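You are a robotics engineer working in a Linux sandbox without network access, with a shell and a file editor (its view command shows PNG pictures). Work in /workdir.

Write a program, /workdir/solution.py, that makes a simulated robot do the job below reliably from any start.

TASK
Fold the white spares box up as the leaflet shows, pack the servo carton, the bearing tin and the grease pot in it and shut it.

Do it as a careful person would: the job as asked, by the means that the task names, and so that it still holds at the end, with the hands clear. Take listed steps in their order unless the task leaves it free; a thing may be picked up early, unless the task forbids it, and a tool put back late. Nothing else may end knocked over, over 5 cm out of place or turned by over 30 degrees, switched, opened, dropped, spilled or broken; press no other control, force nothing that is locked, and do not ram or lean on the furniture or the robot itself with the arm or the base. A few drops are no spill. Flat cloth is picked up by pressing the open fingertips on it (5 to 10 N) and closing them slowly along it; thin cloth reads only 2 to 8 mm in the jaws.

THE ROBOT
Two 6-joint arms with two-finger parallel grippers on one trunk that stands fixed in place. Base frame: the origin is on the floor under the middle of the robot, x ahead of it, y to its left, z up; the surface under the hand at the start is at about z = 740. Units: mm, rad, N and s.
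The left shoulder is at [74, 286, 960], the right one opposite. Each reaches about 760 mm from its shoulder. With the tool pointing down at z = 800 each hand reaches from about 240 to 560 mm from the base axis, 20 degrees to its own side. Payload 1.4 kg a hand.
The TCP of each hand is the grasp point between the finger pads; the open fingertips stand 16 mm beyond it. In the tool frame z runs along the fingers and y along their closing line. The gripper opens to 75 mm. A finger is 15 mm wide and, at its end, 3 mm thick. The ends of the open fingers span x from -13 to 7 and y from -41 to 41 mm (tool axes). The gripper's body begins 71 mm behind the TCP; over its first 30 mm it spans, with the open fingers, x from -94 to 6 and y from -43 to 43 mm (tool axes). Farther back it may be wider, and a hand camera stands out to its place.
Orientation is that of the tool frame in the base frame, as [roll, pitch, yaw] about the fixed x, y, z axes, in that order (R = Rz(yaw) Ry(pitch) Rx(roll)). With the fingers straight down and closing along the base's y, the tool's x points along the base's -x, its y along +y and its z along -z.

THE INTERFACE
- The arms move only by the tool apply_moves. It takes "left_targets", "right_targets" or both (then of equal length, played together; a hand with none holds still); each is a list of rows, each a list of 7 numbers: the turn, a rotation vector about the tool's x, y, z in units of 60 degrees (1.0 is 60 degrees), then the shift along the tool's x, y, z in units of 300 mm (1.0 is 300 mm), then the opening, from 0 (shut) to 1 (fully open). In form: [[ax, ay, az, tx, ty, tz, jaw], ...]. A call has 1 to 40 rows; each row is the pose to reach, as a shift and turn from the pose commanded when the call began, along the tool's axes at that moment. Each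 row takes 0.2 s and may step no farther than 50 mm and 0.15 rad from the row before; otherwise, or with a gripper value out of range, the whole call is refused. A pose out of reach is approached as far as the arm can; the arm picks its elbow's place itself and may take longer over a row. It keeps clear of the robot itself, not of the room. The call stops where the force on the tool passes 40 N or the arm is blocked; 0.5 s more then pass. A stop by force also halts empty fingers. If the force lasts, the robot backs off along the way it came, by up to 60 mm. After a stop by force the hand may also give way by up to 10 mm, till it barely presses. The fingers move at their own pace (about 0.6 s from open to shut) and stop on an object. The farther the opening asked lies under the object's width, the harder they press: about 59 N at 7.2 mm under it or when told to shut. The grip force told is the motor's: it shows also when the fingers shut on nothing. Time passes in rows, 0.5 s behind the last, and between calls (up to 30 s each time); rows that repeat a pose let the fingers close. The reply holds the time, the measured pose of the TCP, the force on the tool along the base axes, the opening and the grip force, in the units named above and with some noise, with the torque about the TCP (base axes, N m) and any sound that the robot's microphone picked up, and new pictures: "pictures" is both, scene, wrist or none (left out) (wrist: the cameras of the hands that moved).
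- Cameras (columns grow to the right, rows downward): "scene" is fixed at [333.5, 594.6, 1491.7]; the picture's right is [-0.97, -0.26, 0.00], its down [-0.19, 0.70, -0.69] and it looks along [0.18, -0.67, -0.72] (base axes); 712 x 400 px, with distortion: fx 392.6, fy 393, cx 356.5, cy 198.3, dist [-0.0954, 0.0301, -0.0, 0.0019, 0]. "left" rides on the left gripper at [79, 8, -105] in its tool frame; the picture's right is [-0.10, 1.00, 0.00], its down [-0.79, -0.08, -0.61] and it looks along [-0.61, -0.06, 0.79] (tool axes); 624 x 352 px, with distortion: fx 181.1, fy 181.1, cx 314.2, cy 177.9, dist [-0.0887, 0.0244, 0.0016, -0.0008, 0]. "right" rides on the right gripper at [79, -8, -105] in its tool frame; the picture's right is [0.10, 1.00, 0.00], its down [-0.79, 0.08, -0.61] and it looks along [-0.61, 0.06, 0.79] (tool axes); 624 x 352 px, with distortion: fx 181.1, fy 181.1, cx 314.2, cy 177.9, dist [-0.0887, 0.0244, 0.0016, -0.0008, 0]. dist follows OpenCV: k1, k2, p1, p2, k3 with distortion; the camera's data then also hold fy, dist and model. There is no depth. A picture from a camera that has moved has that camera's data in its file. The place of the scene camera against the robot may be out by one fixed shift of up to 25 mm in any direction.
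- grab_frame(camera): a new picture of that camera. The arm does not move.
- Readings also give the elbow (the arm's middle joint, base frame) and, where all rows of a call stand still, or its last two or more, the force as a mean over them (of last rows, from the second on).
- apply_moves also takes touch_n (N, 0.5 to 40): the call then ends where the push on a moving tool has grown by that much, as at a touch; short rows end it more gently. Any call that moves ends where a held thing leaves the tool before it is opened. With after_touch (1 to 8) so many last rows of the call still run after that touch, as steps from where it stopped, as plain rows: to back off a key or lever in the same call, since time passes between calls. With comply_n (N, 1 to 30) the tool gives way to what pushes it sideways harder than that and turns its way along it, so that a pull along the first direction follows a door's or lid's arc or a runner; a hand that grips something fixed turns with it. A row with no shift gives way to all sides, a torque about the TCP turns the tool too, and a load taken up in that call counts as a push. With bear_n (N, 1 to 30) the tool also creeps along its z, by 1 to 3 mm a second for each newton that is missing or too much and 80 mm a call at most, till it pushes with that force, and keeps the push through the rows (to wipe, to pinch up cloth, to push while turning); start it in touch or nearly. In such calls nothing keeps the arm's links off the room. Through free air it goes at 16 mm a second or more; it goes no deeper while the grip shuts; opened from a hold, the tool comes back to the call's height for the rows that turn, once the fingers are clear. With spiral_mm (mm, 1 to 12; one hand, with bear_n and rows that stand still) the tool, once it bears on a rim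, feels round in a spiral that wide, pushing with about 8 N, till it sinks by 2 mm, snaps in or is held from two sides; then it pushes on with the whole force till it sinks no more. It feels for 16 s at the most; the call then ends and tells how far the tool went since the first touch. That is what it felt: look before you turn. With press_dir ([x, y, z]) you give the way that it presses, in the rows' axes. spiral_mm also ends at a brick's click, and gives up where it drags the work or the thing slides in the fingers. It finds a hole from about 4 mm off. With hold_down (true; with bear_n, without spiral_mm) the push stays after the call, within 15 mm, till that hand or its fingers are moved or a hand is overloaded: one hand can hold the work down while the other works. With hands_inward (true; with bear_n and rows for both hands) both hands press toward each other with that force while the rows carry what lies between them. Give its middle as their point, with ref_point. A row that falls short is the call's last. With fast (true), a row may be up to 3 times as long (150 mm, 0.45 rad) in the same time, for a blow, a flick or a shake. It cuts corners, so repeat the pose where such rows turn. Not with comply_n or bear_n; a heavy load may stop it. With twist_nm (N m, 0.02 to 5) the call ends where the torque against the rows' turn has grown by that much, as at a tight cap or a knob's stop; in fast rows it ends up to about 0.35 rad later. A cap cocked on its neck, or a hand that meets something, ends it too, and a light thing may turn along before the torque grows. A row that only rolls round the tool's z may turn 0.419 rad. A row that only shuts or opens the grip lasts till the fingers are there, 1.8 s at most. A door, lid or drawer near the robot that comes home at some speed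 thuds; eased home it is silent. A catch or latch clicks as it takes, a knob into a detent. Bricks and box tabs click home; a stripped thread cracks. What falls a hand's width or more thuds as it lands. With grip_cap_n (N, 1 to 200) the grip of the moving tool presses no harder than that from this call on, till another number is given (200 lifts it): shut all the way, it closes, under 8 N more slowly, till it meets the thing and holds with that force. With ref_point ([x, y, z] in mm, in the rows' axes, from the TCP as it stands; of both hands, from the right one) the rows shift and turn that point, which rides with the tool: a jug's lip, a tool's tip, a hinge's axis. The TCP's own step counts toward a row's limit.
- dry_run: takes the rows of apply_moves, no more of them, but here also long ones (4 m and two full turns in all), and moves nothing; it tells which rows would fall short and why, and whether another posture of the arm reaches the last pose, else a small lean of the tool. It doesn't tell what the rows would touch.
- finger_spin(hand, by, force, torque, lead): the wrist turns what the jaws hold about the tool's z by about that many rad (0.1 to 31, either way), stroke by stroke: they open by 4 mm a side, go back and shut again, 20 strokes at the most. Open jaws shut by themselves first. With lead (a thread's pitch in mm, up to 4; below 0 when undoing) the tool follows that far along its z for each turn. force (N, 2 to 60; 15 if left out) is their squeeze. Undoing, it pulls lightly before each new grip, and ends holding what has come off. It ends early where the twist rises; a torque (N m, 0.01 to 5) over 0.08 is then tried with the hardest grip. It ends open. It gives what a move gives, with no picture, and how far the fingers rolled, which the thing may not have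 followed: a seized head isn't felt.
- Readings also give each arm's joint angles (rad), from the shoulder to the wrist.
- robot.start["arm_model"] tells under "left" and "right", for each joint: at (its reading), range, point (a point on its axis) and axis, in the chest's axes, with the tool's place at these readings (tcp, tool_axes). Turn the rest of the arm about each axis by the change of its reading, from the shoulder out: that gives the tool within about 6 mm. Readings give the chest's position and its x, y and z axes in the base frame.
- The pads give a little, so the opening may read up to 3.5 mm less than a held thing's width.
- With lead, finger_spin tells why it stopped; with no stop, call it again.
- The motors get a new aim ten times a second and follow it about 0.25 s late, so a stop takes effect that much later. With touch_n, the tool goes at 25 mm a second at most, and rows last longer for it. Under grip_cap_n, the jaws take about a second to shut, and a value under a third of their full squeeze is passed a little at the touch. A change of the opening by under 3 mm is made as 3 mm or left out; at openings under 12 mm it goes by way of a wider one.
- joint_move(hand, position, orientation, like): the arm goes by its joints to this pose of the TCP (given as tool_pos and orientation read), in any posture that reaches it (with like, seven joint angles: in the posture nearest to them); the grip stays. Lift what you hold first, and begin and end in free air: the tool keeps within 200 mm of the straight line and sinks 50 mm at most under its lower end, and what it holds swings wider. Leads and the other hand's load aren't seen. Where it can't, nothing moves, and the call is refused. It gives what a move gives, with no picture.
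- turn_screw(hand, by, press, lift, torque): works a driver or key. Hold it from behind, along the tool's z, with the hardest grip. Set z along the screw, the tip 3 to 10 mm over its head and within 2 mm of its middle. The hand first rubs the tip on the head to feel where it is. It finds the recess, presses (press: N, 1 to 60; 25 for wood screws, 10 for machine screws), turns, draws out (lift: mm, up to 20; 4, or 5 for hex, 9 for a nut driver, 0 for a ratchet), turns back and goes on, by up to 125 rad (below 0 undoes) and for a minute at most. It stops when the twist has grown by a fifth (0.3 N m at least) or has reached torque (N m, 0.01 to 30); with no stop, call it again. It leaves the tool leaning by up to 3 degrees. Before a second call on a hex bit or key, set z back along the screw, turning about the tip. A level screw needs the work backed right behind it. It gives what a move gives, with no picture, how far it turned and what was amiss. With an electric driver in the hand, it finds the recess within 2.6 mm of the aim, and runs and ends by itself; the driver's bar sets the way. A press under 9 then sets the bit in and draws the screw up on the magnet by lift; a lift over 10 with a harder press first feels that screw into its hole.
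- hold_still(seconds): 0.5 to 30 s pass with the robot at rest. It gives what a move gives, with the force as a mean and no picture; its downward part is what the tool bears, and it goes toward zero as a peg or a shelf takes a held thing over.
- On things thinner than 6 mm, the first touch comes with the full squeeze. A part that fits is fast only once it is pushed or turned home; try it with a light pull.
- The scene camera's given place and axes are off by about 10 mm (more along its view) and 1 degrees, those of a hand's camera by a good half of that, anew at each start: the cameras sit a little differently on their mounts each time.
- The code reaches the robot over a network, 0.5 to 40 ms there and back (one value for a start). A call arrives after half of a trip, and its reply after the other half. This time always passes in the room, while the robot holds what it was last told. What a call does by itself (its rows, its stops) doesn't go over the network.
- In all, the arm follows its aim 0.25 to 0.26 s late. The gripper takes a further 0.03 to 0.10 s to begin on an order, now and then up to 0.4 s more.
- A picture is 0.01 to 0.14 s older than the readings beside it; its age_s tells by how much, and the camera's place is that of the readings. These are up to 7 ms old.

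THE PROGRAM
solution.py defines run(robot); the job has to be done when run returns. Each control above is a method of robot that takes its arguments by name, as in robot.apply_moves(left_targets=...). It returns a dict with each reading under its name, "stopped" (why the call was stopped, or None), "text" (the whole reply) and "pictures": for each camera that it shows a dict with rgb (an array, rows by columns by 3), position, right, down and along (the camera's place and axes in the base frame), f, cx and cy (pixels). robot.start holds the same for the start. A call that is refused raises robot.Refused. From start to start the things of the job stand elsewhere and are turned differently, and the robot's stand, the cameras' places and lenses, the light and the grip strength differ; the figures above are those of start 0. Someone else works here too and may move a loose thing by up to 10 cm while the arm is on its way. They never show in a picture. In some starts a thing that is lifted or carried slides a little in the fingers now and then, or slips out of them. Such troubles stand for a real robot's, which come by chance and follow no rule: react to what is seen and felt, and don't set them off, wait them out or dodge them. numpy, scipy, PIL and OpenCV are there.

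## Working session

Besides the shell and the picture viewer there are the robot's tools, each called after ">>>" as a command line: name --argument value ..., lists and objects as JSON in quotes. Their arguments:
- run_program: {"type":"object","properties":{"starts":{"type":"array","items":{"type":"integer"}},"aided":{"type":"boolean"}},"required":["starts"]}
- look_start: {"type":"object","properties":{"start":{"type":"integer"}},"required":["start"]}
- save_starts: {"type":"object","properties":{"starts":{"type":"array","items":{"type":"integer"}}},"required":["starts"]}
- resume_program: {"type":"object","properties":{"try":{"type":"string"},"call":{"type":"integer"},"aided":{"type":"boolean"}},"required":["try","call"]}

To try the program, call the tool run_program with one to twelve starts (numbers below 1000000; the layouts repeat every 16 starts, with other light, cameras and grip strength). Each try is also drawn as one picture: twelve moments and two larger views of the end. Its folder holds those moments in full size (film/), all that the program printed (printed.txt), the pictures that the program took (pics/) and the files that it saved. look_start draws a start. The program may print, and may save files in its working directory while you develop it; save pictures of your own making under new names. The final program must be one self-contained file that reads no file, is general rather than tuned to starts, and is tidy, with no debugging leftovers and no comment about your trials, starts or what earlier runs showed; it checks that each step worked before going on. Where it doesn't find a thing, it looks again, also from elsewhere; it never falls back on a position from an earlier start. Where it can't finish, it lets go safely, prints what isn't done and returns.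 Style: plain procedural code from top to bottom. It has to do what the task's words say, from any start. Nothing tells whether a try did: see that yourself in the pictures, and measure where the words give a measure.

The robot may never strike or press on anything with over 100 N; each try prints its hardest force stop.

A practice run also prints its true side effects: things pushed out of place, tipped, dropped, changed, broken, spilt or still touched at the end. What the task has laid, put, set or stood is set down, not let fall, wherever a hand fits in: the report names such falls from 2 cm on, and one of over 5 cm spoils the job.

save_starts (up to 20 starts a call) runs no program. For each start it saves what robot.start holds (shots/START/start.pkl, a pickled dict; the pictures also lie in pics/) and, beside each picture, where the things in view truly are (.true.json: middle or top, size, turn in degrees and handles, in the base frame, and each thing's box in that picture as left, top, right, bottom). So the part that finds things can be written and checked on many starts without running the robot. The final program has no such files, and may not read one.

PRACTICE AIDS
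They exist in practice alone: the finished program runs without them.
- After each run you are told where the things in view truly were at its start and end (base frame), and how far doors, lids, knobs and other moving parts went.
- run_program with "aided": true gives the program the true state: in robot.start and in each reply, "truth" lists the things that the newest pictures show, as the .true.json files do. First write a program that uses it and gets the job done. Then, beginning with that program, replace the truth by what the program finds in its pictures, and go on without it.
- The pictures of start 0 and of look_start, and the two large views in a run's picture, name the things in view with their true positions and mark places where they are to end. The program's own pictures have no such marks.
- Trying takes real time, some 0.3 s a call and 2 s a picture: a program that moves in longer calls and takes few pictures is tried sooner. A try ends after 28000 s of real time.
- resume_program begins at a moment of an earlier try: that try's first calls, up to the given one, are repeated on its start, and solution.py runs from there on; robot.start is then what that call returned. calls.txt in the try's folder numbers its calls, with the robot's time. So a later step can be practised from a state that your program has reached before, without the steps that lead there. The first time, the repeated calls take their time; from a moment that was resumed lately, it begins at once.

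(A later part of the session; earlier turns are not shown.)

```bash
cd /workdir && cat src/b_vision.py
```

```text
# ------------------------------------------------------------------ cameras

def camera_pose(shot, x):
    """Place and axes (columns: right, down, along) of a picture's camera, with its errors applied."""
    camera = shot["camera"]
    if camera == "scene":
        place = shot["position"] + x[SCENE:SCENE + 3]
        axes = rot(x[SCENE + 3:SCENE + 6]) @ np.array([shot["right"], shot["down"], shot["along"]]).T
        return place, axes
    k, j = ARM[camera] + 12, SHAKE[camera]
    tip, tool = forward(camera, true_joints(camera, shot["joints"][camera], x))[:2]
    tip, tool = tip + x[j:j + 3], rot(x[j + 3:j + 6]) @ tool
    place, axes = S["mount"][camera]
    return tip + tool @ (place + x[k:k + 3]), tool @ rot(x[k + 3:k + 6]) @ axes


def project(shot, pose, points):
    local = (points - pose[0]) @ pose[1]
    depth = np.maximum(local[..., 2], 1.0)
    u, v = local[..., 0] / depth, local[..., 1] / depth
    k1, k2, p1, p2, k3 = shot.get("dist", np.zeros(5))
    r = np.minimum(u * u + v * v, 9.0)
    gain = 1 + r * (k1 + r * (k2 + r * k3))
    return np.stack([shot["f"] * (u * gain + 2 * p1 * u * v + p2 * (r + 2 * u * u)) + shot["cx"],
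                     shot.get("fy", shot["f"]) * (v * gain + p1 * (r + 2 * v * v) + 2 * p2 * u * v) + shot["cy"]], -1)


def in_front(pose, points):
    return unit(points - pose[0]) @ pose[1][:, 2] > 0.42


def sample(image, pixels, border=cv2.BORDER_REPLICATE):
    pixels = pixels.astype(np.float32)
    return cv2.remap(image, pixels[..., 0], pixels[..., 1], cv2.INTER_LINEAR, borderMode=border)


def corners(xs, ys, zs):
    return np.array([(x, y, z) for x in xs for y in ys for z in zs], float)


def arm_parts(hand, q, jaw):
    """Convex pieces of an arm, each as its corners."""
    tip, tool, _, joints = forward(hand, true_joints(hand, q))
    parts = [corners((-94, 8), (-52, 52), (-78, -120)), corners((-76, -12), (-32, 32), (-120, -215)),
             corners((-20, 105), (-22, 22), (-125, -165))]
    for side in (-1, 1):
        parts.append(np.vstack([corners((back, 7), side * (jaw / 2 + vec(0, thick)), (-height,))
                                for height, back, thick in ((0, -5, 2), (10, -13, 3), (75, -94, 24), (87, -94, 24))]))
    cube = corners(*[(-42, 42)] * 3)
    links = [np.vstack([joints[i] + cube, joints[i + 1] + cube]) for i in (1, 2, 3)]
    return [tip + part @ tool.T for part in parts] + links


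def robot_mask(shot):
    """Nonzero where a picture shows the arms."""
    mask, pose = np.zeros(shot["rgb"].shape[:2], np.uint8), camera_pose(shot, S["x"])
    for hand in HANDS:
        for part in arm_parts(hand, shot["joints"][hand], shot["jaws"][hand]):
            cloud = np.vstack([(f * part[:, None] + (1 - f) * part).reshape(-1, 3) for f in (0.25, 0.5)])
            cloud = cloud[in_front(pose, cloud) & (np.linalg.norm(cloud - pose[0], axis=1) > 62)]
            if len(cloud) > 2:
                cv2.fillConvexPoly(mask, cv2.convexHull(project(shot, pose, cloud).astype(np.int32)), 1)
    return cv2.dilate(mask, np.ones((7, 7)))


def develop(shot):
    shot["smooth"] = cv2.GaussianBlur(shot["rgb"].astype(np.float32), (0, 0), 0.7)
    shot["level"] = np.log(shot["smooth"] @ vec(0, 0.35, 0.65).astype(np.float32) + 15)
    shot["robot"] = robot_mask(shot)
    return shot


def snap(camera):
    """Take a picture, once the hands have stopped swaying."""
    readings = S["reply"] = S["robot"].hold_still(seconds=0.5)
    reply = S["robot"].grab_frame(camera=camera)
    shot = dict(reply["pictures"][camera], camera=camera, joints={hand: read_joints(hand, readings) for hand in HANDS},
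                jaws={hand: readings[hand + "_opening"] for hand in HANDS})
    if camera != "scene" and camera not in S["mount"]:
        tip, tool = read_pose(camera, readings)
        axes = Rotation.from_matrix(np.array([shot["right"], shot["down"], shot["along"]]).T).as_matrix()
        S["mount"][camera] = (tool.T @ (shot["position"] - tip), tool.T @ axes)
    note("snap", reply, shot)  #D
    return develop(shot)


# ------------------------------------------------- following the card's edges

def edge_points(spacing=5.0):
    """Points along every panel's edges: panel, place, way along the edge, and the crease it lies on (or -1)."""
    found = []
    for index, (name, (parent, _, _, outline)) in enumerate(PANELS.items()):
        joined = {other: other for other in PANELS if PANELS[other][0] == name} | ({parent: name} if parent else {})
        for a, b in zip(outline, np.roll(outline, -1, 0)):
            length = np.linalg.norm(b - a)
            count = int((length - 4) / spacing)
            for i in range(count):
                place = a + (b - a) * (2 + (i + 0.5) / count * (length - 4)) / length
                on = [crease for other, crease in joined.items()
                      if cv2.pointPolygonTest(PANELS[other][3].astype(np.float32), tuple(place), True) > -0.5]
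                if not on or on[0] in CREASES:
                    found.append((index, vec(*place, 0), vec(*(b - a) / length, 0), CREASES.index(on[0]) if on else -1))
    return [np.array(column) for column in zip(*found)]


def panel_borders():
    """Per panel, lines (a, b, c) with a x + b y + c > 0 inside it."""
    borders = np.tile(vec(0, 0, 1), (len(PANELS), 6, 1))
    for lines, (_, _, _, outline) in zip(borders, PANELS.values()):
        inward = unit(np.roll(outline, -1, 0) - outline)[:, ::-1] * vec(-1, 1)
        lines[:len(outline)] = np.c_[inward, -(inward * outline).sum(1)]
    return borders


def lineage(name):
    """The creases that carry a panel."""
    return [] if name == "floor" else [name] * (name in CREASES) + lineage(PANELS[name][0])


EDGE_PANEL, EDGE_PLACE, EDGE_WAY, EDGE_CREASE = edge_points()
BORDERS = panel_borders()
CARRIES = np.array([[crease in lineage(name) for name in PANELS] for crease in CREASES])


def card_gap(origins, axes, eye, points):
    """Along each ray from the eye through a point: how far beyond the point the first card lies."""
    start, rays = np.einsum("pi,pij->pj", eye - origins, axes)[:, None], (points - eye) @ axes
    share = -start[..., 2] / np.where(np.abs(rays[..., 2]) < 1e-9, 1e-9, rays[..., 2])
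    hits = start + share[..., None] * rays + UP
    inside = (hits @ BORDERS.transpose(0, 2, 1) > -0.5).all(2) & (share > 0)
    return (np.where(inside, share, 9).min(0) - 1) * np.linalg.norm(points - eye, axis=1)


def outline(shot, x, panels=True, pose=None):
    """The card's edges as a camera should see them (of all panels, or of those that are marked)."""
    frames, pose = panel_frames(x), pose or camera_pose(shot, x)
    origins, axes = (np.array(column) for column in zip(*frames.values()))
    cut = EDGE_CREASE < 0
    chosen = np.flatnonzero((cut | (np.abs(x[FOLD + EDGE_CREASE]) > 0.6)) & (np.ones(len(PANELS), bool) & panels)[EDGE_PANEL])
    panel, cut, turn = EDGE_PANEL[chosen], cut[chosen], axes[EDGE_PANEL[chosen]]
    height = np.einsum("ni,ni->n", pose[0] - origins[panel], turn[..., 2])
    points = origins[panel] + np.einsum("nij,nj->ni", turn, EDGE_PLACE[chosen] + np.outer(np.sign(height), UP * CARD / 2))
    ways = np.einsum("nij,nj->ni", turn, EDGE_WAY[chosen])
    outs = np.cross(ways, turn[..., 2])
    pixels = project(shot, pose, points)
    slope = np.stack([project(shot, pose, points + 0.1 * d) - pixels for d in np.eye(3)], -1) / 0.1
    along = np.einsum("nij,nj->ni", slope, ways)
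    normals = unit(along[:, ::-1] * vec(1, -1))
    normals *= np.where(np.einsum("ni,nij,nj->n", normals, slope, outs) < 0, -1, 1)[:, None]
    gains = np.einsum("ni,nij->nj", normals, slope)
    rows, columns = shot["level"].shape
    keep = in_front(pose, points) & (pixels > 3).all(1) & (pixels < vec(columns - 4, rows - 4)).all(1)
    keep &= sample(shot["robot"], pixels[None])[0] == 0
    keep &= card_gap(origins, axes, pose[0], points) > -3
    rim = np.einsum("ni,ni->n", unit(pose[0] - points), outs) > 0.25
    flat = (turn[:, 2, 2] > 0.7) & (height > 0) & (card_gap(origins, axes, pose[0], points + 4 * outs) > 500)
    view = {"panels": panel, "points": points, "pixels": pixels, "normals": normals, "gains": gains,
            "falls": cut & (rim | flat), "weights": np.minimum(1.0, np.linalg.norm(along, axis=1) * 1.25) * np.where(cut, 1, 0.3)}
    return {key: value[keep] for key, value in view.items()} | {"frames": frames, "pose": pose}


def edge_jacobian(shot, x, view):
    """How far each edge point moves across its edge (px) for a change of each state."""
    points, gains, camera = view["points"], view["gains"], shot["camera"]
    jac = np.zeros((len(points), STATES))

    def turning(pivot):
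        return np.cross(points - pivot, gains)

    jac[:, BOX:BOX + 3], jac[:, BOX + 3:BOX + 6] = gains, turning(box_frame(x)[0])
    for i, name in enumerate(CREASES):
        parent, point, way, _ = PANELS[name]
        origin, axes = view["frames"][parent]
        hinge = axes @ vec(way[1], -way[0], 0)
        jac[:, FOLD + i] = turning(origin + axes @ vec(*point, 0)) @ hinge * CARRIES[i, view["panels"]]
    eye = view["pose"][0]
    if camera == "scene":
        jac[:, SCENE:SCENE + 3], jac[:, SCENE + 3:SCENE + 6] = -gains, -turning(eye)
    else:
        k, j, q = ARM[camera], SHAKE[camera], shot["joints"][camera]
        tip, tool, axes, pivots = forward(camera, true_joints(camera, q, x))
        jac[:, k:k + 6] = -np.stack([turning(pivot) @ axis for axis, pivot in zip(axes, pivots)], 1)
        jac[:, k + 6:k + 12] = jac[:, k:k + 6] * sag_levers(camera, q)
        jac[:, k + 12:k + 15], jac[:, k + 15:k + 18] = -gains @ tool, -turning(eye) @ tool
        jac[:, j:j + 3], jac[:, j + 3:j + 6] = -gains, -turning(tip)
    return jac


def edge_peaks(shot, view, reach):
    """Per edge point, at half-pixel steps across it: the fall in brightness, and how sure an edge lies there."""
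    if not len(view["points"]):
        return np.zeros((2, 0, 4 * reach + 1))
    normals = view["normals"][:, None]
    line = view["pixels"][:, None] + np.arange(-reach - 1, reach + 1.1, 0.5)[:, None] * normals
    levels = np.array([sample(shot["level"], line + aside * normals[..., ::-1] * vec(1, -1)) for aside in (-2, 0, 2)])
    falls = levels[..., :-4] - levels[..., 4:]
    fall = falls.mean(0)
    fall = np.where(view["falls"][:, None], fall, np.abs(fall))
    peaks = (fall >= np.roll(fall, 1, 1)) & (fall > np.roll(fall, -1, 1))
    return fall, peaks * np.clip((fall - falls.std(0) - 0.03) / 0.12, 0, 1)


def evidence(shot, view, reach, blur):
    """Per edge point and offset: positive near a lone edge, negative where there is none."""
    margin = int(4 * blur)
    peaks = edge_peaks(shot, view, reach + margin)[1]
    near = np.minimum(gaussian_filter1d(peaks, 2 * blur, 1) * 5 * blur, 1)
    around = np.minimum(gaussian_filter1d(near, 6 * blur, 1), 1)
    return ((near - 0.6 * around - 0.12) * view["weights"][:, None])[:, 2 * margin:-2 * margin]


def search(shots, x, cov, panels):
    """Sample the loose states for the place at which most edges of these panels match."""
    free = PLACE + [FOLD + i for i in range(len(CREASES)) if cov[FOLD + i, FOLD + i] > 0.03 ** 2 and panels[CARRIES[i]].any()]
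    spread = np.minimum(np.sqrt(np.diag(cov))[free], [20, 20] + [0.14] * (len(free) - 2))
    x, chance, centre, width = x.copy(), np.random.default_rng(1), x[free], 1.3 * spread
    for blur in (3.5, 2.5, 1.8, 1.2):
        views = [outline(shot, x, panels) for shot in shots]
        table = np.vstack([evidence(shot, view, 40, blur) for shot, view in zip(shots, views)]).astype(np.float32)
        jac = np.vstack([edge_jacobian(shot, x, view)[:, free] for shot, view in zip(shots, views)]).astype(np.float32)
        tries = chance.normal(size=(2500, len(free))) * width
        for _ in range(2):
            steps = np.clip(80.5 + 2 * tries.astype(np.float32) @ jac.T, 0, 160).astype(np.int32)
            scores = table[np.arange(len(table)), steps].sum(1) - (((x[free] + tries - centre) / spread) ** 2).sum(1)
            elite = tries[np.argsort(-scores)[:40]]
            width = 0.5 * elite.std(0) + 0.04 * spread
            tries = np.vstack([elite, np.repeat(elite, 20, 0) + chance.normal(size=(800, len(free))) * width])
        x[free] += elite[0]
        width = np.maximum(2 * width, 0.25 * spread)
    return x


def scan(shots, x, name, spread):
    """Swing one panel through its likely angles and keep the one at which its edges match best."""
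    i = CREASES.index(name)
    poses, masked = [camera_pose(shot, x) for shot in shots], []
    for shot, pose in zip(shots, poses):
        taken, others = np.zeros_like(shot["robot"]), outline(shot, x, ~CARRIES[i], pose)
        for pixel in others["pixels"][edge_peaks(shot, others, 2)[1].max(1, initial=0) > 0.4]:
            cv2.circle(taken, np.round(pixel).astype(int), 2, 1, -1)
        masked.append(dict(shot, robot=shot["robot"] | taken))
    centre, x, scores = S["x"][FOLD + i], x.copy(), []
    angles = np.arange(max(centre - 4 * spread, 0), min(centre + 4 * spread, 2.3), 0.035)
    for x[FOLD + i] in angles:
        scores.append(sum(evidence(shot, outline(shot, x, CARRIES[i], pose), 0, 1.3).sum() for shot, pose in zip(masked, poses)))
    scores = np.array(scores) - 0.5 * ((angles - centre) / spread) ** 2
    x[FOLD + i] = angles[np.argmax(scores)]
    return x


def refine(shots, x, prior, cov, limits):
    """The filter's update, begun at a state near the truth: (state, covariance, matched points, points)."""
    known = np.linalg.inv(cov)
    for limit in limits:
        views = [outline(shot, x) for shot in shots]
        jac = np.vstack([edge_jacobian(shot, x, view) for shot, view in zip(shots, views)])
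        fall, peaks = (np.vstack(part) for part in zip(*[edge_peaks(shot, view, limit + 1) for shot, view in zip(shots, views)]))
        reach = np.clip(2 + 2.5 * np.sqrt(np.einsum("ni,ij,nj->n", jac, cov, jac)), 2.5, limit)
        offsets, rows = np.arange(-limit - 1, limit + 1.1, 0.5), np.arange(len(jac))
        score = peaks * (1 + np.clip(fall, 0, 1)) * (1 - 0.4 * (offsets / reach[:, None]) ** 2) * (np.abs(offsets) <= reach[:, None])
        best = np.argmax(score[:, 1:-1], 1) + 1
        before, peak, after = (fall[rows, best + i] for i in (-1, 0, 1))
        offsets = offsets[best] + np.clip(0.25 * (before - after) / np.minimum(before - 2 * peak + after, -1e-6), -0.25, 0.25)
        sure = peaks[rows, best] * (score[rows, best] > 0.2) * np.concatenate([view["weights"] for view in views])
        change = np.zeros(STATES)
        for _ in range(5):
            weights = sure / (1 + ((offsets - jac @ change) / (0.35 * reach)) ** 2) ** 2 / (0.5 + 0.1 * reach) ** 2
            after = np.linalg.inv(known + jac.T @ (weights[:, None] * jac))
            change = after @ (jac.T @ (weights * offsets) + known @ (prior - x))
        x = x + change
    good = (sure > 0) & (np.abs(offsets - jac @ change) < 1.0)
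    return x, (after + after.T) / 2, int(good.sum()), len(good)


def belief():
    """The filter's estimate, with new errors for the next pictures."""
    x, cov, first = S["x"].copy(), S["cov"].copy(), SHAKE["left"]
    x[first:], cov[first:], cov[:, first:] = 0, 0, 0
    cov[first:, first:] = np.diag(np.square([0.8, 0.8, 0.8, 0.004, 0.004, 0.004] * 2))
    return x, cov


def fit(shots, place=None):
    """Find the box and its loose folds in pictures: (state, covariance, matched points, points)."""
    prior, cov = belief()
    x, spreads = prior.copy(), np.sqrt(np.diag(cov))[FOLD:FOLD + len(CREASES)]
    if place is not None:
        x[PLACE] = place
    loose = np.flatnonzero(spreads > np.radians(9))
    x = search(shots, x, cov, ~CARRIES[loose].any(0))
    for i in loose:
        x = scan(shots, x, CREASES[i], spreads[i])
        if CARRIES[i][CARRIES[loose[loose != i]].any(0)].any():
            x = search(shots, x, cov, CARRIES[i] | ~CARRIES[loose].any(0))
    prior[FOLD + loose] = x[FOLD + loose]
    return refine(shots, x, prior, cov, (5, 4, 3, 3))


def loosen(index, spread, value=None):
    """Tell the filter that a state may have changed (and what it is likely to be now)."""
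    S["cov"][index, index] += spread ** 2
    if value is not None:
        S["x"][index] = value


def loosen_box(shift, degrees):
    for index, spread in zip(PLACE, (shift, shift, np.radians(degrees))):
        loosen(index, spread)


def expect(name, degrees, spread):
    loosen(FOLD + CREASES.index(name), np.radians(spread), np.radians(degrees))


def know(name, degrees, spread=2):
    """Tell the filter a fold that other panels hold in place."""
    index = FOLD + CREASES.index(name)
    S["cov"][index], S["cov"][:, index] = 0, 0
    expect(name, degrees, spread)


# ------------------------------------------------- finding things on the table

def top_view(shot, xs, ys):
    """The picture as seen from above, black where the arms hide the table; rows run along x, columns along y."""
    grid = np.stack([*np.meshgrid(xs, ys, indexing="ij"), np.full((len(xs), len(ys)), TABLE + CARD)], -1)
    pose = camera_pose(shot, S["x"])
    pixels = np.where(in_front(pose, grid)[..., None], project(shot, pose, grid), -9)
    return sample(shot["smooth"] * (shot["robot"] == 0)[..., None], pixels, cv2.BORDER_CONSTANT)


def whiteness(shot):
    """Per cell of the table: 1 for white card, -1 for the brown top, 0 for what is dark or hidden."""
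    view = top_view(shot, TABLE_XS, TABLE_YS)
    warm, bright = (view[..., 0] - view[..., 2]) / (view[..., 0] + view[..., 2] + 1), view[..., 0] > 55
    middle = bright & (np.abs(TABLE_XS - 450) < 200)[:, None] & (np.abs(TABLE_YS - 50) < 400)
    if middle.sum() < 500:
        raise Trouble("the table is not in view")
    split = np.percentile(warm[middle], (4, 85)).mean()
    return (np.clip((split - warm) / 0.05, -1, 1) * bright).astype(np.float32)


def footprint(place, eye=None):
    """The cells round the box's middle that it covers, seen from above or from an eye."""
    x, shape = S["x"].copy(), np.zeros((181, 181), np.uint8)
    x[PLACE] = place
    for name, (origin, axes) in panel_frames(x).items():
        points = origin + PANELS[name][3] @ axes[:, :2].T
        if eye is not None:
            points = eye + (points - eye) * (eye[2] - TABLE - CARD) / np.maximum(eye[2] - points[:, 2:], 40)
        cv2.fillPoly(shape, [np.round(((points[:, :2] - place[:2])[:, ::-1] / CELL + 90) * 16).astype(np.int32)], 1, shift=4)
    return cv2.morphologyEx(shape, cv2.MORPH_CLOSE, np.ones((3, 3)))


def find_box(shot, turns):
    """Search the whole table for the box, turned by one of these angles (degrees): its likeliest place."""
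    card, eye, best = whiteness(shot), camera_pose(shot, S["x"])[0], (-1.0, None)
    for turn in turns:
        place = S["x"][PLACE] + vec(0, 0, np.radians(turn))
        shape = footprint(place, eye)
        rim = shape - cv2.erode(shape, np.ones((11, 11)))
        ring = cv2.dilate(shape, np.ones((11, 11))) - shape
        pattern = (0.3 * shape / shape.sum() + 0.25 * rim / rim.sum() - 0.45 * ring / ring.sum()).astype(np.float32)
        _, score, _, (j, i) = cv2.minMaxLoc(cv2.matchTemplate(card, pattern, cv2.TM_CCORR))
        if score > best[0]:
            best = (score, vec(TABLE_XS[i + 90], TABLE_YS[j + 90], place[2]))
    return best[1]


def free_depth(shot):
    """How far from the robot the leaflet's foot stands: the nearest large white thing beyond the box."""
    card = (whiteness(shot) > 0.3).astype(np.uint8)
    i, j = np.searchsorted(TABLE_XS, S["x"][BOX]), np.searchsorted(TABLE_YS, S["x"][BOX + 1])
    card[i - 90:i + 91, j - 90:j + 91] &= 1 - cv2.dilate(footprint(S["x"][PLACE]), np.ones((7, 7)))
    card[(TABLE_XS < S["x"][BOX] + 100)[:, None] | (np.abs(TABLE_YS - 100) > 250)] = 0
    stats = cv2.connectedComponentsWithStats(card)[2][1:]
    return TABLE_XS[stats[stats[:, cv2.CC_STAT_AREA] > 400, cv2.CC_STAT_TOP].min(initial=len(TABLE_XS) - 1)]


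def learn_white(shot):
    """Take a camera's colour cast from the flat blank."""
    origin, axes = box_frame()
    points = origin + corners(range(-70, 71, 20), range(-160, 250, 20), (CARD,)) @ axes.T
    pixels = project(shot, camera_pose(shot, S["x"]), points)[None]
    colours = sample(shot["smooth"], pixels)[sample(1 - shot["robot"], pixels, cv2.BORDER_CONSTANT) > 0]
    S["white"][shot["camera"]] = np.median(colours, 0) / 200


def part_colour(shot, name):
    """Where a picture has the colour of a part."""
    red, green, blue = np.moveaxis(np.log(shot["smooth"] / S["white"][shot["camera"]] + 12), -1, 0)
    if name == "bearing tin":
        return (red - green > 0.55) & (red - green > 2 * (green - blue))
    if name == "grease pot":
        return (green - blue > 0.6) & (green - blue > 2.5 * (red - green))
    return (blue - red > 0.17) & (blue - green > 0.04)


def part_corners(name, place):
    length, width, low, high = PARTS[name]
    if length > width:
        shape = corners((-length / 2, length / 2), (-width / 2, width / 2), (low, high))
    else:
        shape = np.array([(*way2(angle) * width / 2, z) for angle in range(0, 360, 15) for z in (low, high)])
    return shape @ rot(UP * place[2]).T + vec(*place[:2], TABLE)


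def find_part(shot, name):
    """Fit a part's outline to the patches of its colour: (x, y, yaw) and the misfit in mm, or None."""
    pose, best = camera_pose(shot, S["x"]), None
    colour = (part_colour(shot, name) & (shot["robot"] == 0)).astype(np.uint8)
    _, labels, stats, middles = cv2.connectedComponentsWithStats(cv2.morphologyEx(colour, cv2.MORPH_CLOSE, np.ones((9, 9))))
    ways = np.array([way2(angle) for angle in range(0, 360, 12)])
    grid = corners(np.arange(150, 720, 8), np.arange(-480, 480, 8), (TABLE + 15,))
    grid = grid[in_front(pose, grid)]
    spots, hidden = project(shot, pose, grid), cv2.dilate(np.pad(shot["robot"][1:-1, 1:-1], 1, constant_values=1), np.ones((5, 5)))
    for label in 1 + np.argsort(-stats[1:, cv2.CC_STAT_AREA])[:4]:
        pixels = np.argwhere((labels == label) & (colour > 0))[:, ::-1]
        near = np.linalg.norm(spots - middles[label], axis=1)
        if len(pixels) < 30 or near.min() > 10:
            continue
        tips = pixels[np.argmax(pixels @ ways.T, 0)]
        clear, guess = hidden[tips[:, 1], tips[:, 0]] == 0, grid[np.argmin(near)]
        if clear.sum() < 18:
            continue
        scale = np.linalg.norm(guess - pose[0]) / shot["f"]

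        def misfit(place):
            return ((project(shot, pose, part_corners(name, place)) @ ways.T).max(0) - (tips * ways).sum(1) - 0.5)[clear] * scale

        for yaw in np.arange(4 if PARTS[name][0] > PARTS[name][1] else 1) * np.pi / 4:
            found = least_squares(misfit, vec(*guess[:2], yaw), loss="soft_l1", x_scale=(1, 1, 0.03), max_nfev=25)
            error = np.abs(found.fun).mean()
            if error < 5.5 and (best is None or error < best[1]):
                best = (found.x, error)
    return best


def find_fingertips(shot):
    """Pixels of the two open fingertips in a hand camera's picture, or None."""
    place, axes = S["mount"][shot["camera"]]
    red, tips = shot["smooth"][..., 0], []
    for side in (-1, 1):
        u, v = np.round(project(shot, (place, axes), vec(4.5, side * 38.5, 0))).astype(int)
        patch = cv2.resize(red[v - 22:v + 38, u - 24:u + 24], None, fx=4, fy=4, interpolation=cv2.INTER_LINEAR)
        dark, light = np.percentile(patch[-40:], 12), np.percentile(patch[:80], 30)
        if light < 1.6 * dark:
            return None
        _, labels, stats, _ = cv2.connectedComponentsWithStats((patch < (dark + light) / 2).astype(np.uint8))
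        if len(stats) < 2:
            return None
        rows, columns = np.nonzero(labels == 1 + np.argmax(stats[1:, cv2.CC_STAT_AREA]))
        end = columns[rows < rows.min() + 8]
        if rows.min() < 8 or np.ptp(end) > 36:
            return None
        tips.append(((end.mean() + 0.5) / 4 - 0.5 + u - 24, rows.min() / 4 - 0.5 + v - 22))
    return np.array(tips)


def fit_mount(shot, tips):
    """Correct a hand camera's mount so that the open fingertips are where it sees them."""
    hand = shot["camera"]
    k, (place, axes) = ARM[hand] + 12, S["mount"][hand]
    ends = np.array([vec(4.5, side * (shot["jaws"][hand] / 2 + 1.2), 0) for side in (-1, 1)])

    def seen(x):
        return project(shot, (place + x[k:k + 3], rot(x[k + 3:k + 6]) @ axes), ends).ravel()

    prior, x, cov = S["x"], S["x"].copy(), S["cov"]
    for _ in range(3):
        jac = np.zeros((4, STATES))
        for i in range(k, k + 6):
            jac[:, i] = (seen(x + 1e-4 * np.eye(STATES)[i]) - seen(x)) / 1e-4
        gain = cov @ jac.T @ np.linalg.inv(jac @ cov @ jac.T + np.diag([0.3, 0.6, 0.3, 0.6]) ** 2)
        x = prior + gain @ (tips.ravel() - seen(x) + jac @ (x - prior))
    S["x"], S["cov"] = x, cov - gain @ jac @ cov
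```

```bash
cd /workdir && ls runs | tail -20; cat s.py; ./s.py 66 | cut -c1-260
```

```text
059_start3
060_start3
061_start3
062_start3
063_start3
064_start3
065_start0
065_start1
065_start11
065_start2
065_start6
065_start7
066_start10
066_start13
066_start15
066_start2
066_start3
066_start4
066_start5
066_start9
#!/usr/bin/env python3
# s.py RUN : compact summary per start (tries per aim when >usual, troubles, vision faults)
import sys,glob,re
for d in sorted(glob.glob('/workdir/runs/%03d_*'%int(sys.argv[1])),key=lambda d:int(re.findall(r'\d+',d)[-1])):
    try: L=open(d+'/out.txt').read().split('\n')
    except OSError: print(d,'no log'); continue
    o=[]; n=0; ex=[]; low=9
    for l in L:
        if l.startswith('OBS'):
            n+=1; a,b=map(int,re.search(r'(\d+)/(\d+)',l).groups()); low=min(low,a/max(b,1))
            if 'VIS!' in l: ex.append(re.sub(r' (T|I)[-+]1?\d\b','',l.split('|')[0])[4:])
        if l.startswith('TROUBLE'): ex.append('T:'+re.sub(r'a move ended early: stopped in |; the comm.*?\[|\(the read.*?\[|[\'()\[\]]|the ','',l[8:].split('|')[0])[:130])
        if 'DESYNC' in l: ex.append(l.strip())
        if l.startswith('CK'):
            w=l.split()[1:-1]; name=''.join(x[:4] for x in w if x not in('the','up','in','of','over','and','it'))[:14]
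            if n or ex: o.append(name+(str(n) if n>1 else '')+(' {%s}'%'; '.join(ex) if ex else ''))
            n=0; ex=[]
        if l.startswith('EXC'): o.append('{%s} %d obs %s'%('; '.join(ex[:5]),n,l[:170]))
        if l.startswith('END'): o.append('minmatch %.2f '%low+re.sub(r' (FE.|BE-|S.|W-|cpu)[= ]\d+','',l))
    print('==',d.split('_')[-1],' '.join(o))
== start2 read foldsidewall13 {T:row 10 left hand: arm was blocked hand on something outsidefold_side, 1456, nip, 1394 } foldsidewall-12 {T:row 5 right hand: force on tool passed its limit at 40 N fold_side, 1456, nip, 1396 } liftedgefron2 foldears1 foldears-1
== start3 read foldsidewall16 {T:a move ended early: row 12 row 12: arm would meet robots body; short by 4.0 mm and 0.017 rad fold_side, 1458, hold, 1012 ; T:a move ended early: row 13 row 13: arm would meet robots body; short by 14.0 mm and 0.052 rad fold_sid
== start4 read {T:fingers did not get bearing tin put_aside, 1331, carry_part, 1291 } foldsidewall12 foldsidewall-13 {T:row 3 right hand: force on tool passed its limit at 40 N fold_side, 1456, nip, 1387 } liftedgefron2 foldears1 foldears-1 raisfron creatopfro
== start5 read foldsidewall13 foldsidewall-12 liftedgefron2 foldears1 foldears-1 raisfron creatopfron rollfronlock2 presbackears slidbox raisbackwall layliddown foldflap2 raislid turnbox2 packpart {t915 604/1067 err -1,1,0 lid+12 B-8 VIS! } shutlid6 {T:fingers
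== start9 read foldsidewall13 slidboxback foldsidewall-12 liftedgefron2 foldears1 foldears-1 raisfron creatopfron2 rollfronlock2 presbackears slidbox raisbackwall layliddown foldflap3 raislid turnbox2 packpart {t1049 655/1186 err 2,2,0 lid-19 W--30 W+-5 VIS! ;
== start10 read foldsidewall12 slidboxback foldsidewall-14 {T:row 2 right hand: force on tool passed its limit at 40 N fold_side, 1456, nip, 1388 ; t212 559/676 err 0,-1,0 S-+16 VIS! ; t233 553/664 err 0,-1,0 S-+14 VIS! } liftedgefron2 foldears1 foldears-1 rai
== start13 read foldsidewall13 slidboxback foldsidewall-12 liftedgefron2 foldears1 foldears-1 raisfron creatopfron rollfronlock2 presbackears slidbox raisbackwall2 layliddown foldflap2 raislid turnbox2 packpart2 {T:fingers did not get bearing tin pack, 1367, c
== start15 read {T:row 7 right hand: held thing left toolput_aside, 1331, carry_part, 1296 } foldsidewall12 slidboxback foldsidewall-12 liftedgefron2 foldears1 foldears-1 raisfron creatopfron rollfronlock3 presbackears slidbox raisbackwall layliddown foldflap2
```

```bash
cd /workdir && for s in 15 5; do echo "=== $s"; sed -n '/CK raise the lid/,$p' runs/066_start$s/out.txt | cut -c1-200 | head -60; done
```

```text
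=== 15
CK raise the lid 524
OBS t858 755/1137 err 0,0,0 lid+7 B-6 | B=45 box=405,-38,-58,0
OBS t879 747/1117 err 0,0,0 T-3 lid+9 B-8 | B=43 box=416,-11,-91,0
CK turn the box 550
  seen grease pot 543,-258 err -1,6  e1.7
  seen bearing tin 379,-315 err 2,1  e0.4
  seen servo carton 461,-312 err 3,1 1 e2.0
  seen grease pot 544,-262 err 0,2  e0.6
  grasp grease pot 37.2 -1.6 -4,-1,-6
  seen bearing tin 379,-316 err 3,0  e0.2
  grasp bearing tin 46.9 0.7 -4,-1,-3
  seen servo carton 462,-311 err 3,2 0 e1.6
  grasp servo carton 41.4 -0.0 -4,-1,-4
  seen grease pot 401,-7 err 2,2  e1.3
  seen bearing tin 439,34 err 1,2  e0.7
  seen servo carton 438,-53 err 2,2 0 e0.7
OBS t947 693/1077 err -1,0,0 T-3 lid+10 B-8 | box=417,-11,-91,0
CK pack the parts 592
  hooked | box=414,-11,-92,0
  pinched j0.0 -1,-10,-3 | 
TROUBLE the fingers did not get a wing [('shut_box', 1945), ('tuck_wings', 1893)] | 
OBS t981 678/1081 err 1,1,0 T-3 lid+16 B-11 VIS! | 
  hooked | B=41 T=83
  pinched j0.0 -1,-9,-2 | 
TROUBLE the fingers did not get a wing [('shut_box', 1945), ('tuck_wings', 1893)] | 
OBS t1018 681/1086 err 2,1,0 W+-29 lid+15 B-11 VIS! | box=413,-11,-92,0 I=96
  hooked | 
  pinched j0.0 -1,-10,-5 | 
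TROUBLE the fingers did not get a wing [('shut_box', 1945), ('tuck_wings', 1893)] | 
OBS t1053 673/1088 err 1,1,0 W+-18 lid+15 B-10 VIS! | 
  hooked | 
  pinched j0.0 -1,-9,-4 | 
TROUBLE the fingers did not get a wing [('shut_box', 1945), ('tuck_wings', 1893)] | 
OBS t1088 716/1130 err 1,1,0 W+-22 lid+12 B-10 VIS! | 
  hooked | box=412,-11,-92,0
  pinched j0.0 -1,-10,-4 | 
TROUBLE the fingers did not get a wing [('shut_box', 1945), ('tuck_wings', 1893)] | 
OBS t1125 671/1086 err 1,1,0 lid+16 B-11 VIS! | 
  hooked | box=411,-10,-92,0
  pinched j0.0 -1,-9,-3 | 
TROUBLE the fingers did not get a wing [('shut_box', 1945), ('tuck_wings', 1893)] | 
OBS t1160 691/1085 err 2,0,0 W+-6 lid+14 B-8 W--6 VIS! | 
  hooked | 
  pinched j0.0 -1,-10,-3 | 
TROUBLE the fingers did not get a wing [('shut_box', 1945), ('tuck_wings', 1893)] | 
OBS t1195 674/1087 err 2,1,0 lid+17 B-11 W--4 VIS! | 
  hooked | box=412,-10,-92,0
  pinched j0.0 1,-9,-3 | 
TROUBLE the fingers did not get a wing [('shut_box', 1945), ('tuck_wings', 1893)] | 
OBS t1230 683/1090 err 1,1,0 W+-22 lid+15 B-11 VIS! | 
EXC Trouble('could not shut the lid') [('job', 2075), ('pack_and_shut', 1997), ('persist', 1106)]
at exc | 
END wall 2390 cpu 104 clock 1237 B=40 BE+=99 BE-=99 flap=100 F=89 FE+=89 FE-=89 I=95 lid=8 S+=88 S-=88 T=83 W+=0 W-=0
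=== 5
CK raise the lid 491
OBS t810 629/1119 err -2,0,-1  | box=403,-21,-67,0
OBS t831 642/1094 err -1,0,0 lid+10 B-7 | box=408,3,-90,0
CK turn the box 517
  seen bearing tin 461,-315 err -5,-1  e0.6
  seen servo carton 356,-313 err -3,0 0 e1.2
  seen grease pot 321,-381 err -3,-1  e1.3
  seen grease pot 321,-381 err -3,-1  e0.5
  grasp grease pot 37.3 1.5 -4,-1,-3
  seen bearing tin 463,-317 err -3,-2  e0.2
  grasp bearing tin 46.6 1.0 -4,-2,-3
  seen servo carton 359,-313 err 0,0 0 e1.5
  grasp servo carton 41.4 1.1 -5,-3,-3
  seen grease pot 397,-5 err 0,1  e0.4
  seen bearing tin 439,36 err 1,1  e0.7
  seen servo carton 437,-50 err 0,0 0 e0.8
OBS t915 604/1067 err -1,1,0 lid+12 B-8 VIS! | B=40
CK pack the parts 571
  hooked | box=405,3,-90,0
  pinched j0.0 -2,-9,-4 | 
TROUBLE the fingers did not get a wing [('shut_box', 1945), ('tuck_wings', 1893)] | 
OBS t947 599/1083 err 1,1,0 lid+19 W+-23 B-13 VIS! | 
  hooked | box=404,4,-90,0
  pinched j0.0 -1,-9,-5 | 
TROUBLE the fingers did not get a wing [('shut_box', 1945), ('tuck_wings', 1893)] | 
OBS t984 584/1078 err 1,0,0 lid+19 W+-11 B-11 W--5 VIS! | 
  hooked | box=403,4,-90,0 lid=16
  pinched j2.2 -2,-5,-1 | lid=18
  pinched j2.2 1,-1,-4 | B=90
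  twisted | box=397,9,-94,0 flap=114 W+=76 W-=89
  91,26 -4,5,6 j2.7 3,-3,4 j2.9 | box=396,8,-94,0 lid=21 W+=78
  94,34 -3,5,9 j2.7 4,-1,5 j2.9 | box=396,8,-94,1 lid=33
  95,41 -2,6,10 j2.7 3,0,6 j3.0 | box=395,7,-93,1 lid=44
  95,48 -2,12,19 j2.4 -2,10,18 j2.6 | box=395,7,-93,0 flap=110 S+=91 W+=86 W-=93
  94,55 1,16,31 j2.2 -4,14,29 j2.6 | box=395,6,-93,0 flap=106 W+=88 W-=96
  92,62 3,18,40 j2.2 -5,16,38 j2.9 | flap=104 W-=98
  off | B=42 box=396,0,-91,0 lid=53 S+=89 W+=50 W-=55
  rivals [(520, 1105), (635, 1237)]
OBS t1040 635/1237 err 1,1,0 lid-28 W--12 VIS! | flap=100
  nipped j0.8 | box=395,0,-91,0 lid=22
  pinched j0.8 1,-9,-3 | box=395,1,-91,0
TROUBLE the fingers did not get a wing [('shut_box', 1945), ('tuck_wings', 1893)] | 
OBS t1077 712/1218 err 1,0,0  | 
  nipped j2.6 | box=394,1,-91,0
  pinched j2.2 0,-3,-3 | box=394,0,-91,0 lid=33
  pinched j2.2 4,-1,-3 | B=74 box=393,0,-90,0 W+=47
  twisted | box=392,-1,-90,0 flap=130 W+=89 W-=89
  91,33 0,-4,-3 j2.2 1,0,-1 j2.2 | box=391,-1,-90,0 lid=36
  94,34 0,-4,-3 j2.2 1,-1,-1 j2.2 | box=390,-1,-90,0
  95,41 1,-4,-3 j2.2 0,-1,0 j2.2 | box=389,-1,-90,0 lid=44
  95,48 1,-4,-4 j2.2 1,-2,-1 j2.2 | box=387,-1,-91,0 lid=51
  94,55 1,-4,-3 j2.2 1,-2,-1 j2.2 | lid=58
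  92,62 2,-4,-3 j2.2 -1,-3,-2 j2.2 | box=387,-1,-90,0 lid=64
!! right hand o row 3 (row 3: the arm would meet the robot's body; short by 7.0 mm and 0.0 rad)
TROUBLE a move ended early: row 3 (row 3: the arm would meet the robot's body; short by 7.0 mm and 0.0 rad) [('shut_box', 1945), ('tuck_wings', 1906)] | box=390,-1,-90,0 flap=100 lid=56 W+=86 W-=86
OBS t1140 741/1214 err 0,0,0 W+-4 B+11 | box=423,1,-94,0
  150 0,-3,-9 | B=86 lid=65
  157 1,-2,-9 | lid=71
  165 1,-2,-9 | lid=80
  172 0,-2,-5 | lid=85 W+=88 W-=88
```

```bash
cd /workdir/dev && cat v2.py && python3 v2.py 66_start15 | tail -25
```

```text
# loads src/*.py into this namespace + helpers for logged runs
import sys,pickle,glob,os,time
import numpy as np,cv2
np.set_printoptions(precision=1,suppress=True,linewidth=170)
for _f in sorted(glob.glob('/workdir/src/[a-y]_*.py')): exec(compile(open(_f).read(),_f,'exec'))
note=lambda *a,**k:None
NAMES={'left side':'side-','right side':'side+','left front ear':'front ear-','right front ear':'front ear+','left back ear':'back ear-','right back ear':'back ear+','front wall':'front','wall top':'top','inner wall':'inner','back wall':'back','lid':'lid','lid flap':'flap','left lid wing':'wing-','right lid wing':'wing+'}
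def tangles(tr): return {NAMES[t['name'][17:]]:t['now'] for t in tr or [] if 'now' in t and t['name'][17:] in NAMES}
def tbox(tr):
    for t in tr or []:
        if t['name']=='white spares box': return t['centre'],t['yaw'],t['tilt']
def rundir(n=None):
    ds=sorted(glob.glob('/workdir/runs/*'),key=lambda d:int(os.path.basename(d).split('_')[0]))
    return ds[-1] if n in(None,'-') else [x for x in ds if str(n) in (os.path.basename(x).lstrip('0'),os.path.basename(x).lstrip('0').split('_')[0])][0]
def pad(x):
    if x.shape[0]==STATES: return x.copy()
    if x.ndim==1: return np.r_[x,np.zeros(6)]
    c=np.eye(STATES); c[:-6,:-6]=x; return c
def load(n=None):
    D=pickle.load(open(rundir(n)+'/log.pkl','rb')); S.update(D['S']); S['x']=pad(S['x']); S['cov']=pad(S['cov']); return D['log']
def shots(L):
    out=[]; last=None; ang={}
    for i,e in enumerate(L):
        if 'reply' in e and 'left_tool_pos' in e['reply']: last=e['reply']
        if 'reply' in e: ang.update(tangles(e['reply'].get('truth')))
        if e['kind']=='snap':
            s=dict(e['shot']); s.update(i=i,k=len(out),tag=e['tag'],x0=pad(e['x']),cov0=pad(e['cov']),truth=e['reply'].get('truth'),ang=dict(ang))
            if 'jaws' not in s: s['joints']={h:read_joints(h,last) for h in HANDS}; s['jaws']={h:last[h+'_opening'] for h in HANDS}
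            s['x1']=None
            for f in L[i+1:i+5]:
                if f['kind']=='fit': s['x1']=pad(f['x']); break
                if f['kind']!='snap': break
            out.append(s)
    return out
def dev(s):
    if 'level' not in s: S['x']=s['x0'].copy(); develop(s)
    return s
def draw(s,x=None,z=1,crop=None,gamma=.75,mask=False):
    dev(s); im=(255*(s['rgb']/255.)**gamma).astype(np.uint8)
    if mask: im[cv2.morphologyEx(s['robot'],cv2.MORPH_GRADIENT,np.ones((2,2)))>0]=(0,128,255)
    im=cv2.resize(im,None,fx=z,fy=z,interpolation=cv2.INTER_CUBIC if z>1 else cv2.INTER_AREA)
    if x is not None:
        v=outline(s,x)
        for p,g in zip(v['pixels'],edge_peaks(s,v,1)[1].max(1,initial=0)>.2): cv2.circle(im,tuple(np.round(((p+.5)*z-.5)*16).astype(int)),12,(0,200,0) if g else (255,0,0),-1,shift=4)
    if crop is not None: im=im[int(crop[1]*z):int(crop[3]*z),int(crop[0]*z):int(crop[2]*z)].copy()
    if s['camera']!='scene': im=im[::-1,::-1].copy()
    cv2.putText(im,'%s %s'%(s.get('k',''),s['tag'] or ''),(4,14),0,.45,(255,255,0),1)
    return im
def sheet(ims,cols,name='a'):
    h=max(i.shape[0] for i in ims); w=max(i.shape[1] for i in ims); rows=-(-len(ims)//cols)
    W=np.zeros((rows*h,cols*w,3),np.uint8)
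    for k,i in enumerate(ims): W[k//cols*h:k//cols*h+i.shape[0],k%cols*w:k%cols*w+i.shape[1]]=i
    cv2.imwrite('/workdir/pics/%s.png'%name,W[...,::-1])
def boxcrop(s,w=200,h=170):
    c=project(s,camera_pose(s,s['x0']),box_frame(s['x0'])[0]+[0,0,40]); u=int(np.clip(c[0]-w/2,0,712-w)); v=int(np.clip(c[1]-h/2,0,400-h)); return (u,v,u+w,v+h)
def pic(s,x=None,z=1,mask=False):
    return draw(s,x,2*z,boxcrop(s,312,176),mask=mask) if s['camera']=='scene' else draw(s,x,z,mask=mask)
if __name__=='__main__':
    L=load(sys.argv[1]); SS=shots(L)
    if len(sys.argv)==2:
        t=None
        for s in SS: print(('| %s: '%s['tag'] if s['tag']!=t else '')+'%d%s'%(s['k'],s['camera'][0]),end=' '); t=s['tag']
        print(); sys.exit()
    sel=[s for part in sys.argv[2].split(',') for s in (eval('SS[%s]'%part) if ':' in part else [SS[int(part)]])]
    opt=sys.argv[3] if len(sys.argv)>3 else ''
    if 's' in opt: sel=[s for s in sel if s['camera']=='scene']
    if 'w' in opt: sel=[s for s in sel if s['camera']!='scene']
    z=1.5 if 'b' in opt else .75
    sheet([pic(s,(s['x1'] if s['x1'] is not None else s['x0']) if 'o' in opt else None,z,'m' in opt) for s in sel],min(len(sel),2 if 'b' in opt else 3))
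| find: 0l 1r 2l 3r | clear: 4r 5r 6r 7r 8l 9r 10r 11r 12r | drag: 13l 14r 15l 16r 17l 18r 19l 20l 21l 22l 23r 24r 25r 26r 27l 28r | fold up side wall 1: 29l 30r 31l 32r | slide the box back: 33l 34r | fold up side wall -1: 35l 36r 37l 38r | lift the edge of the front: 39l 40r 41l 42r | fold in the ears 1: 43l 44r | fold in the ears -1: 45l 46r | raise the front: 47l 48r | crease the top of the front: 49l 50r 51l 52r 53l 54r | roll the front over and lock it: 55l 56r | press the back ears in: 57l 58r | slide the box over: 59l 60r | raise the back wall: 61l 62r | lay the lid down: 63l 64r | fold the flap: 65l 66r 67l 68r | raise the lid: 69l 70r | turn the box: 71l 72r 73l 74r | pack the parts: 75r 76r 77r 78r 79r 80r 81l 82r | shut the lid: 83l 84r 85l 86r 87l 88r 89l 90r 91l 92r 93l 94r 95l 96r 97l 98r 99l 100r 101l 102r 103l 104r 105l 106r 107l 108r 109l 110r 111l 112r 113l 114r | exc: 115l 116r 117s 
```

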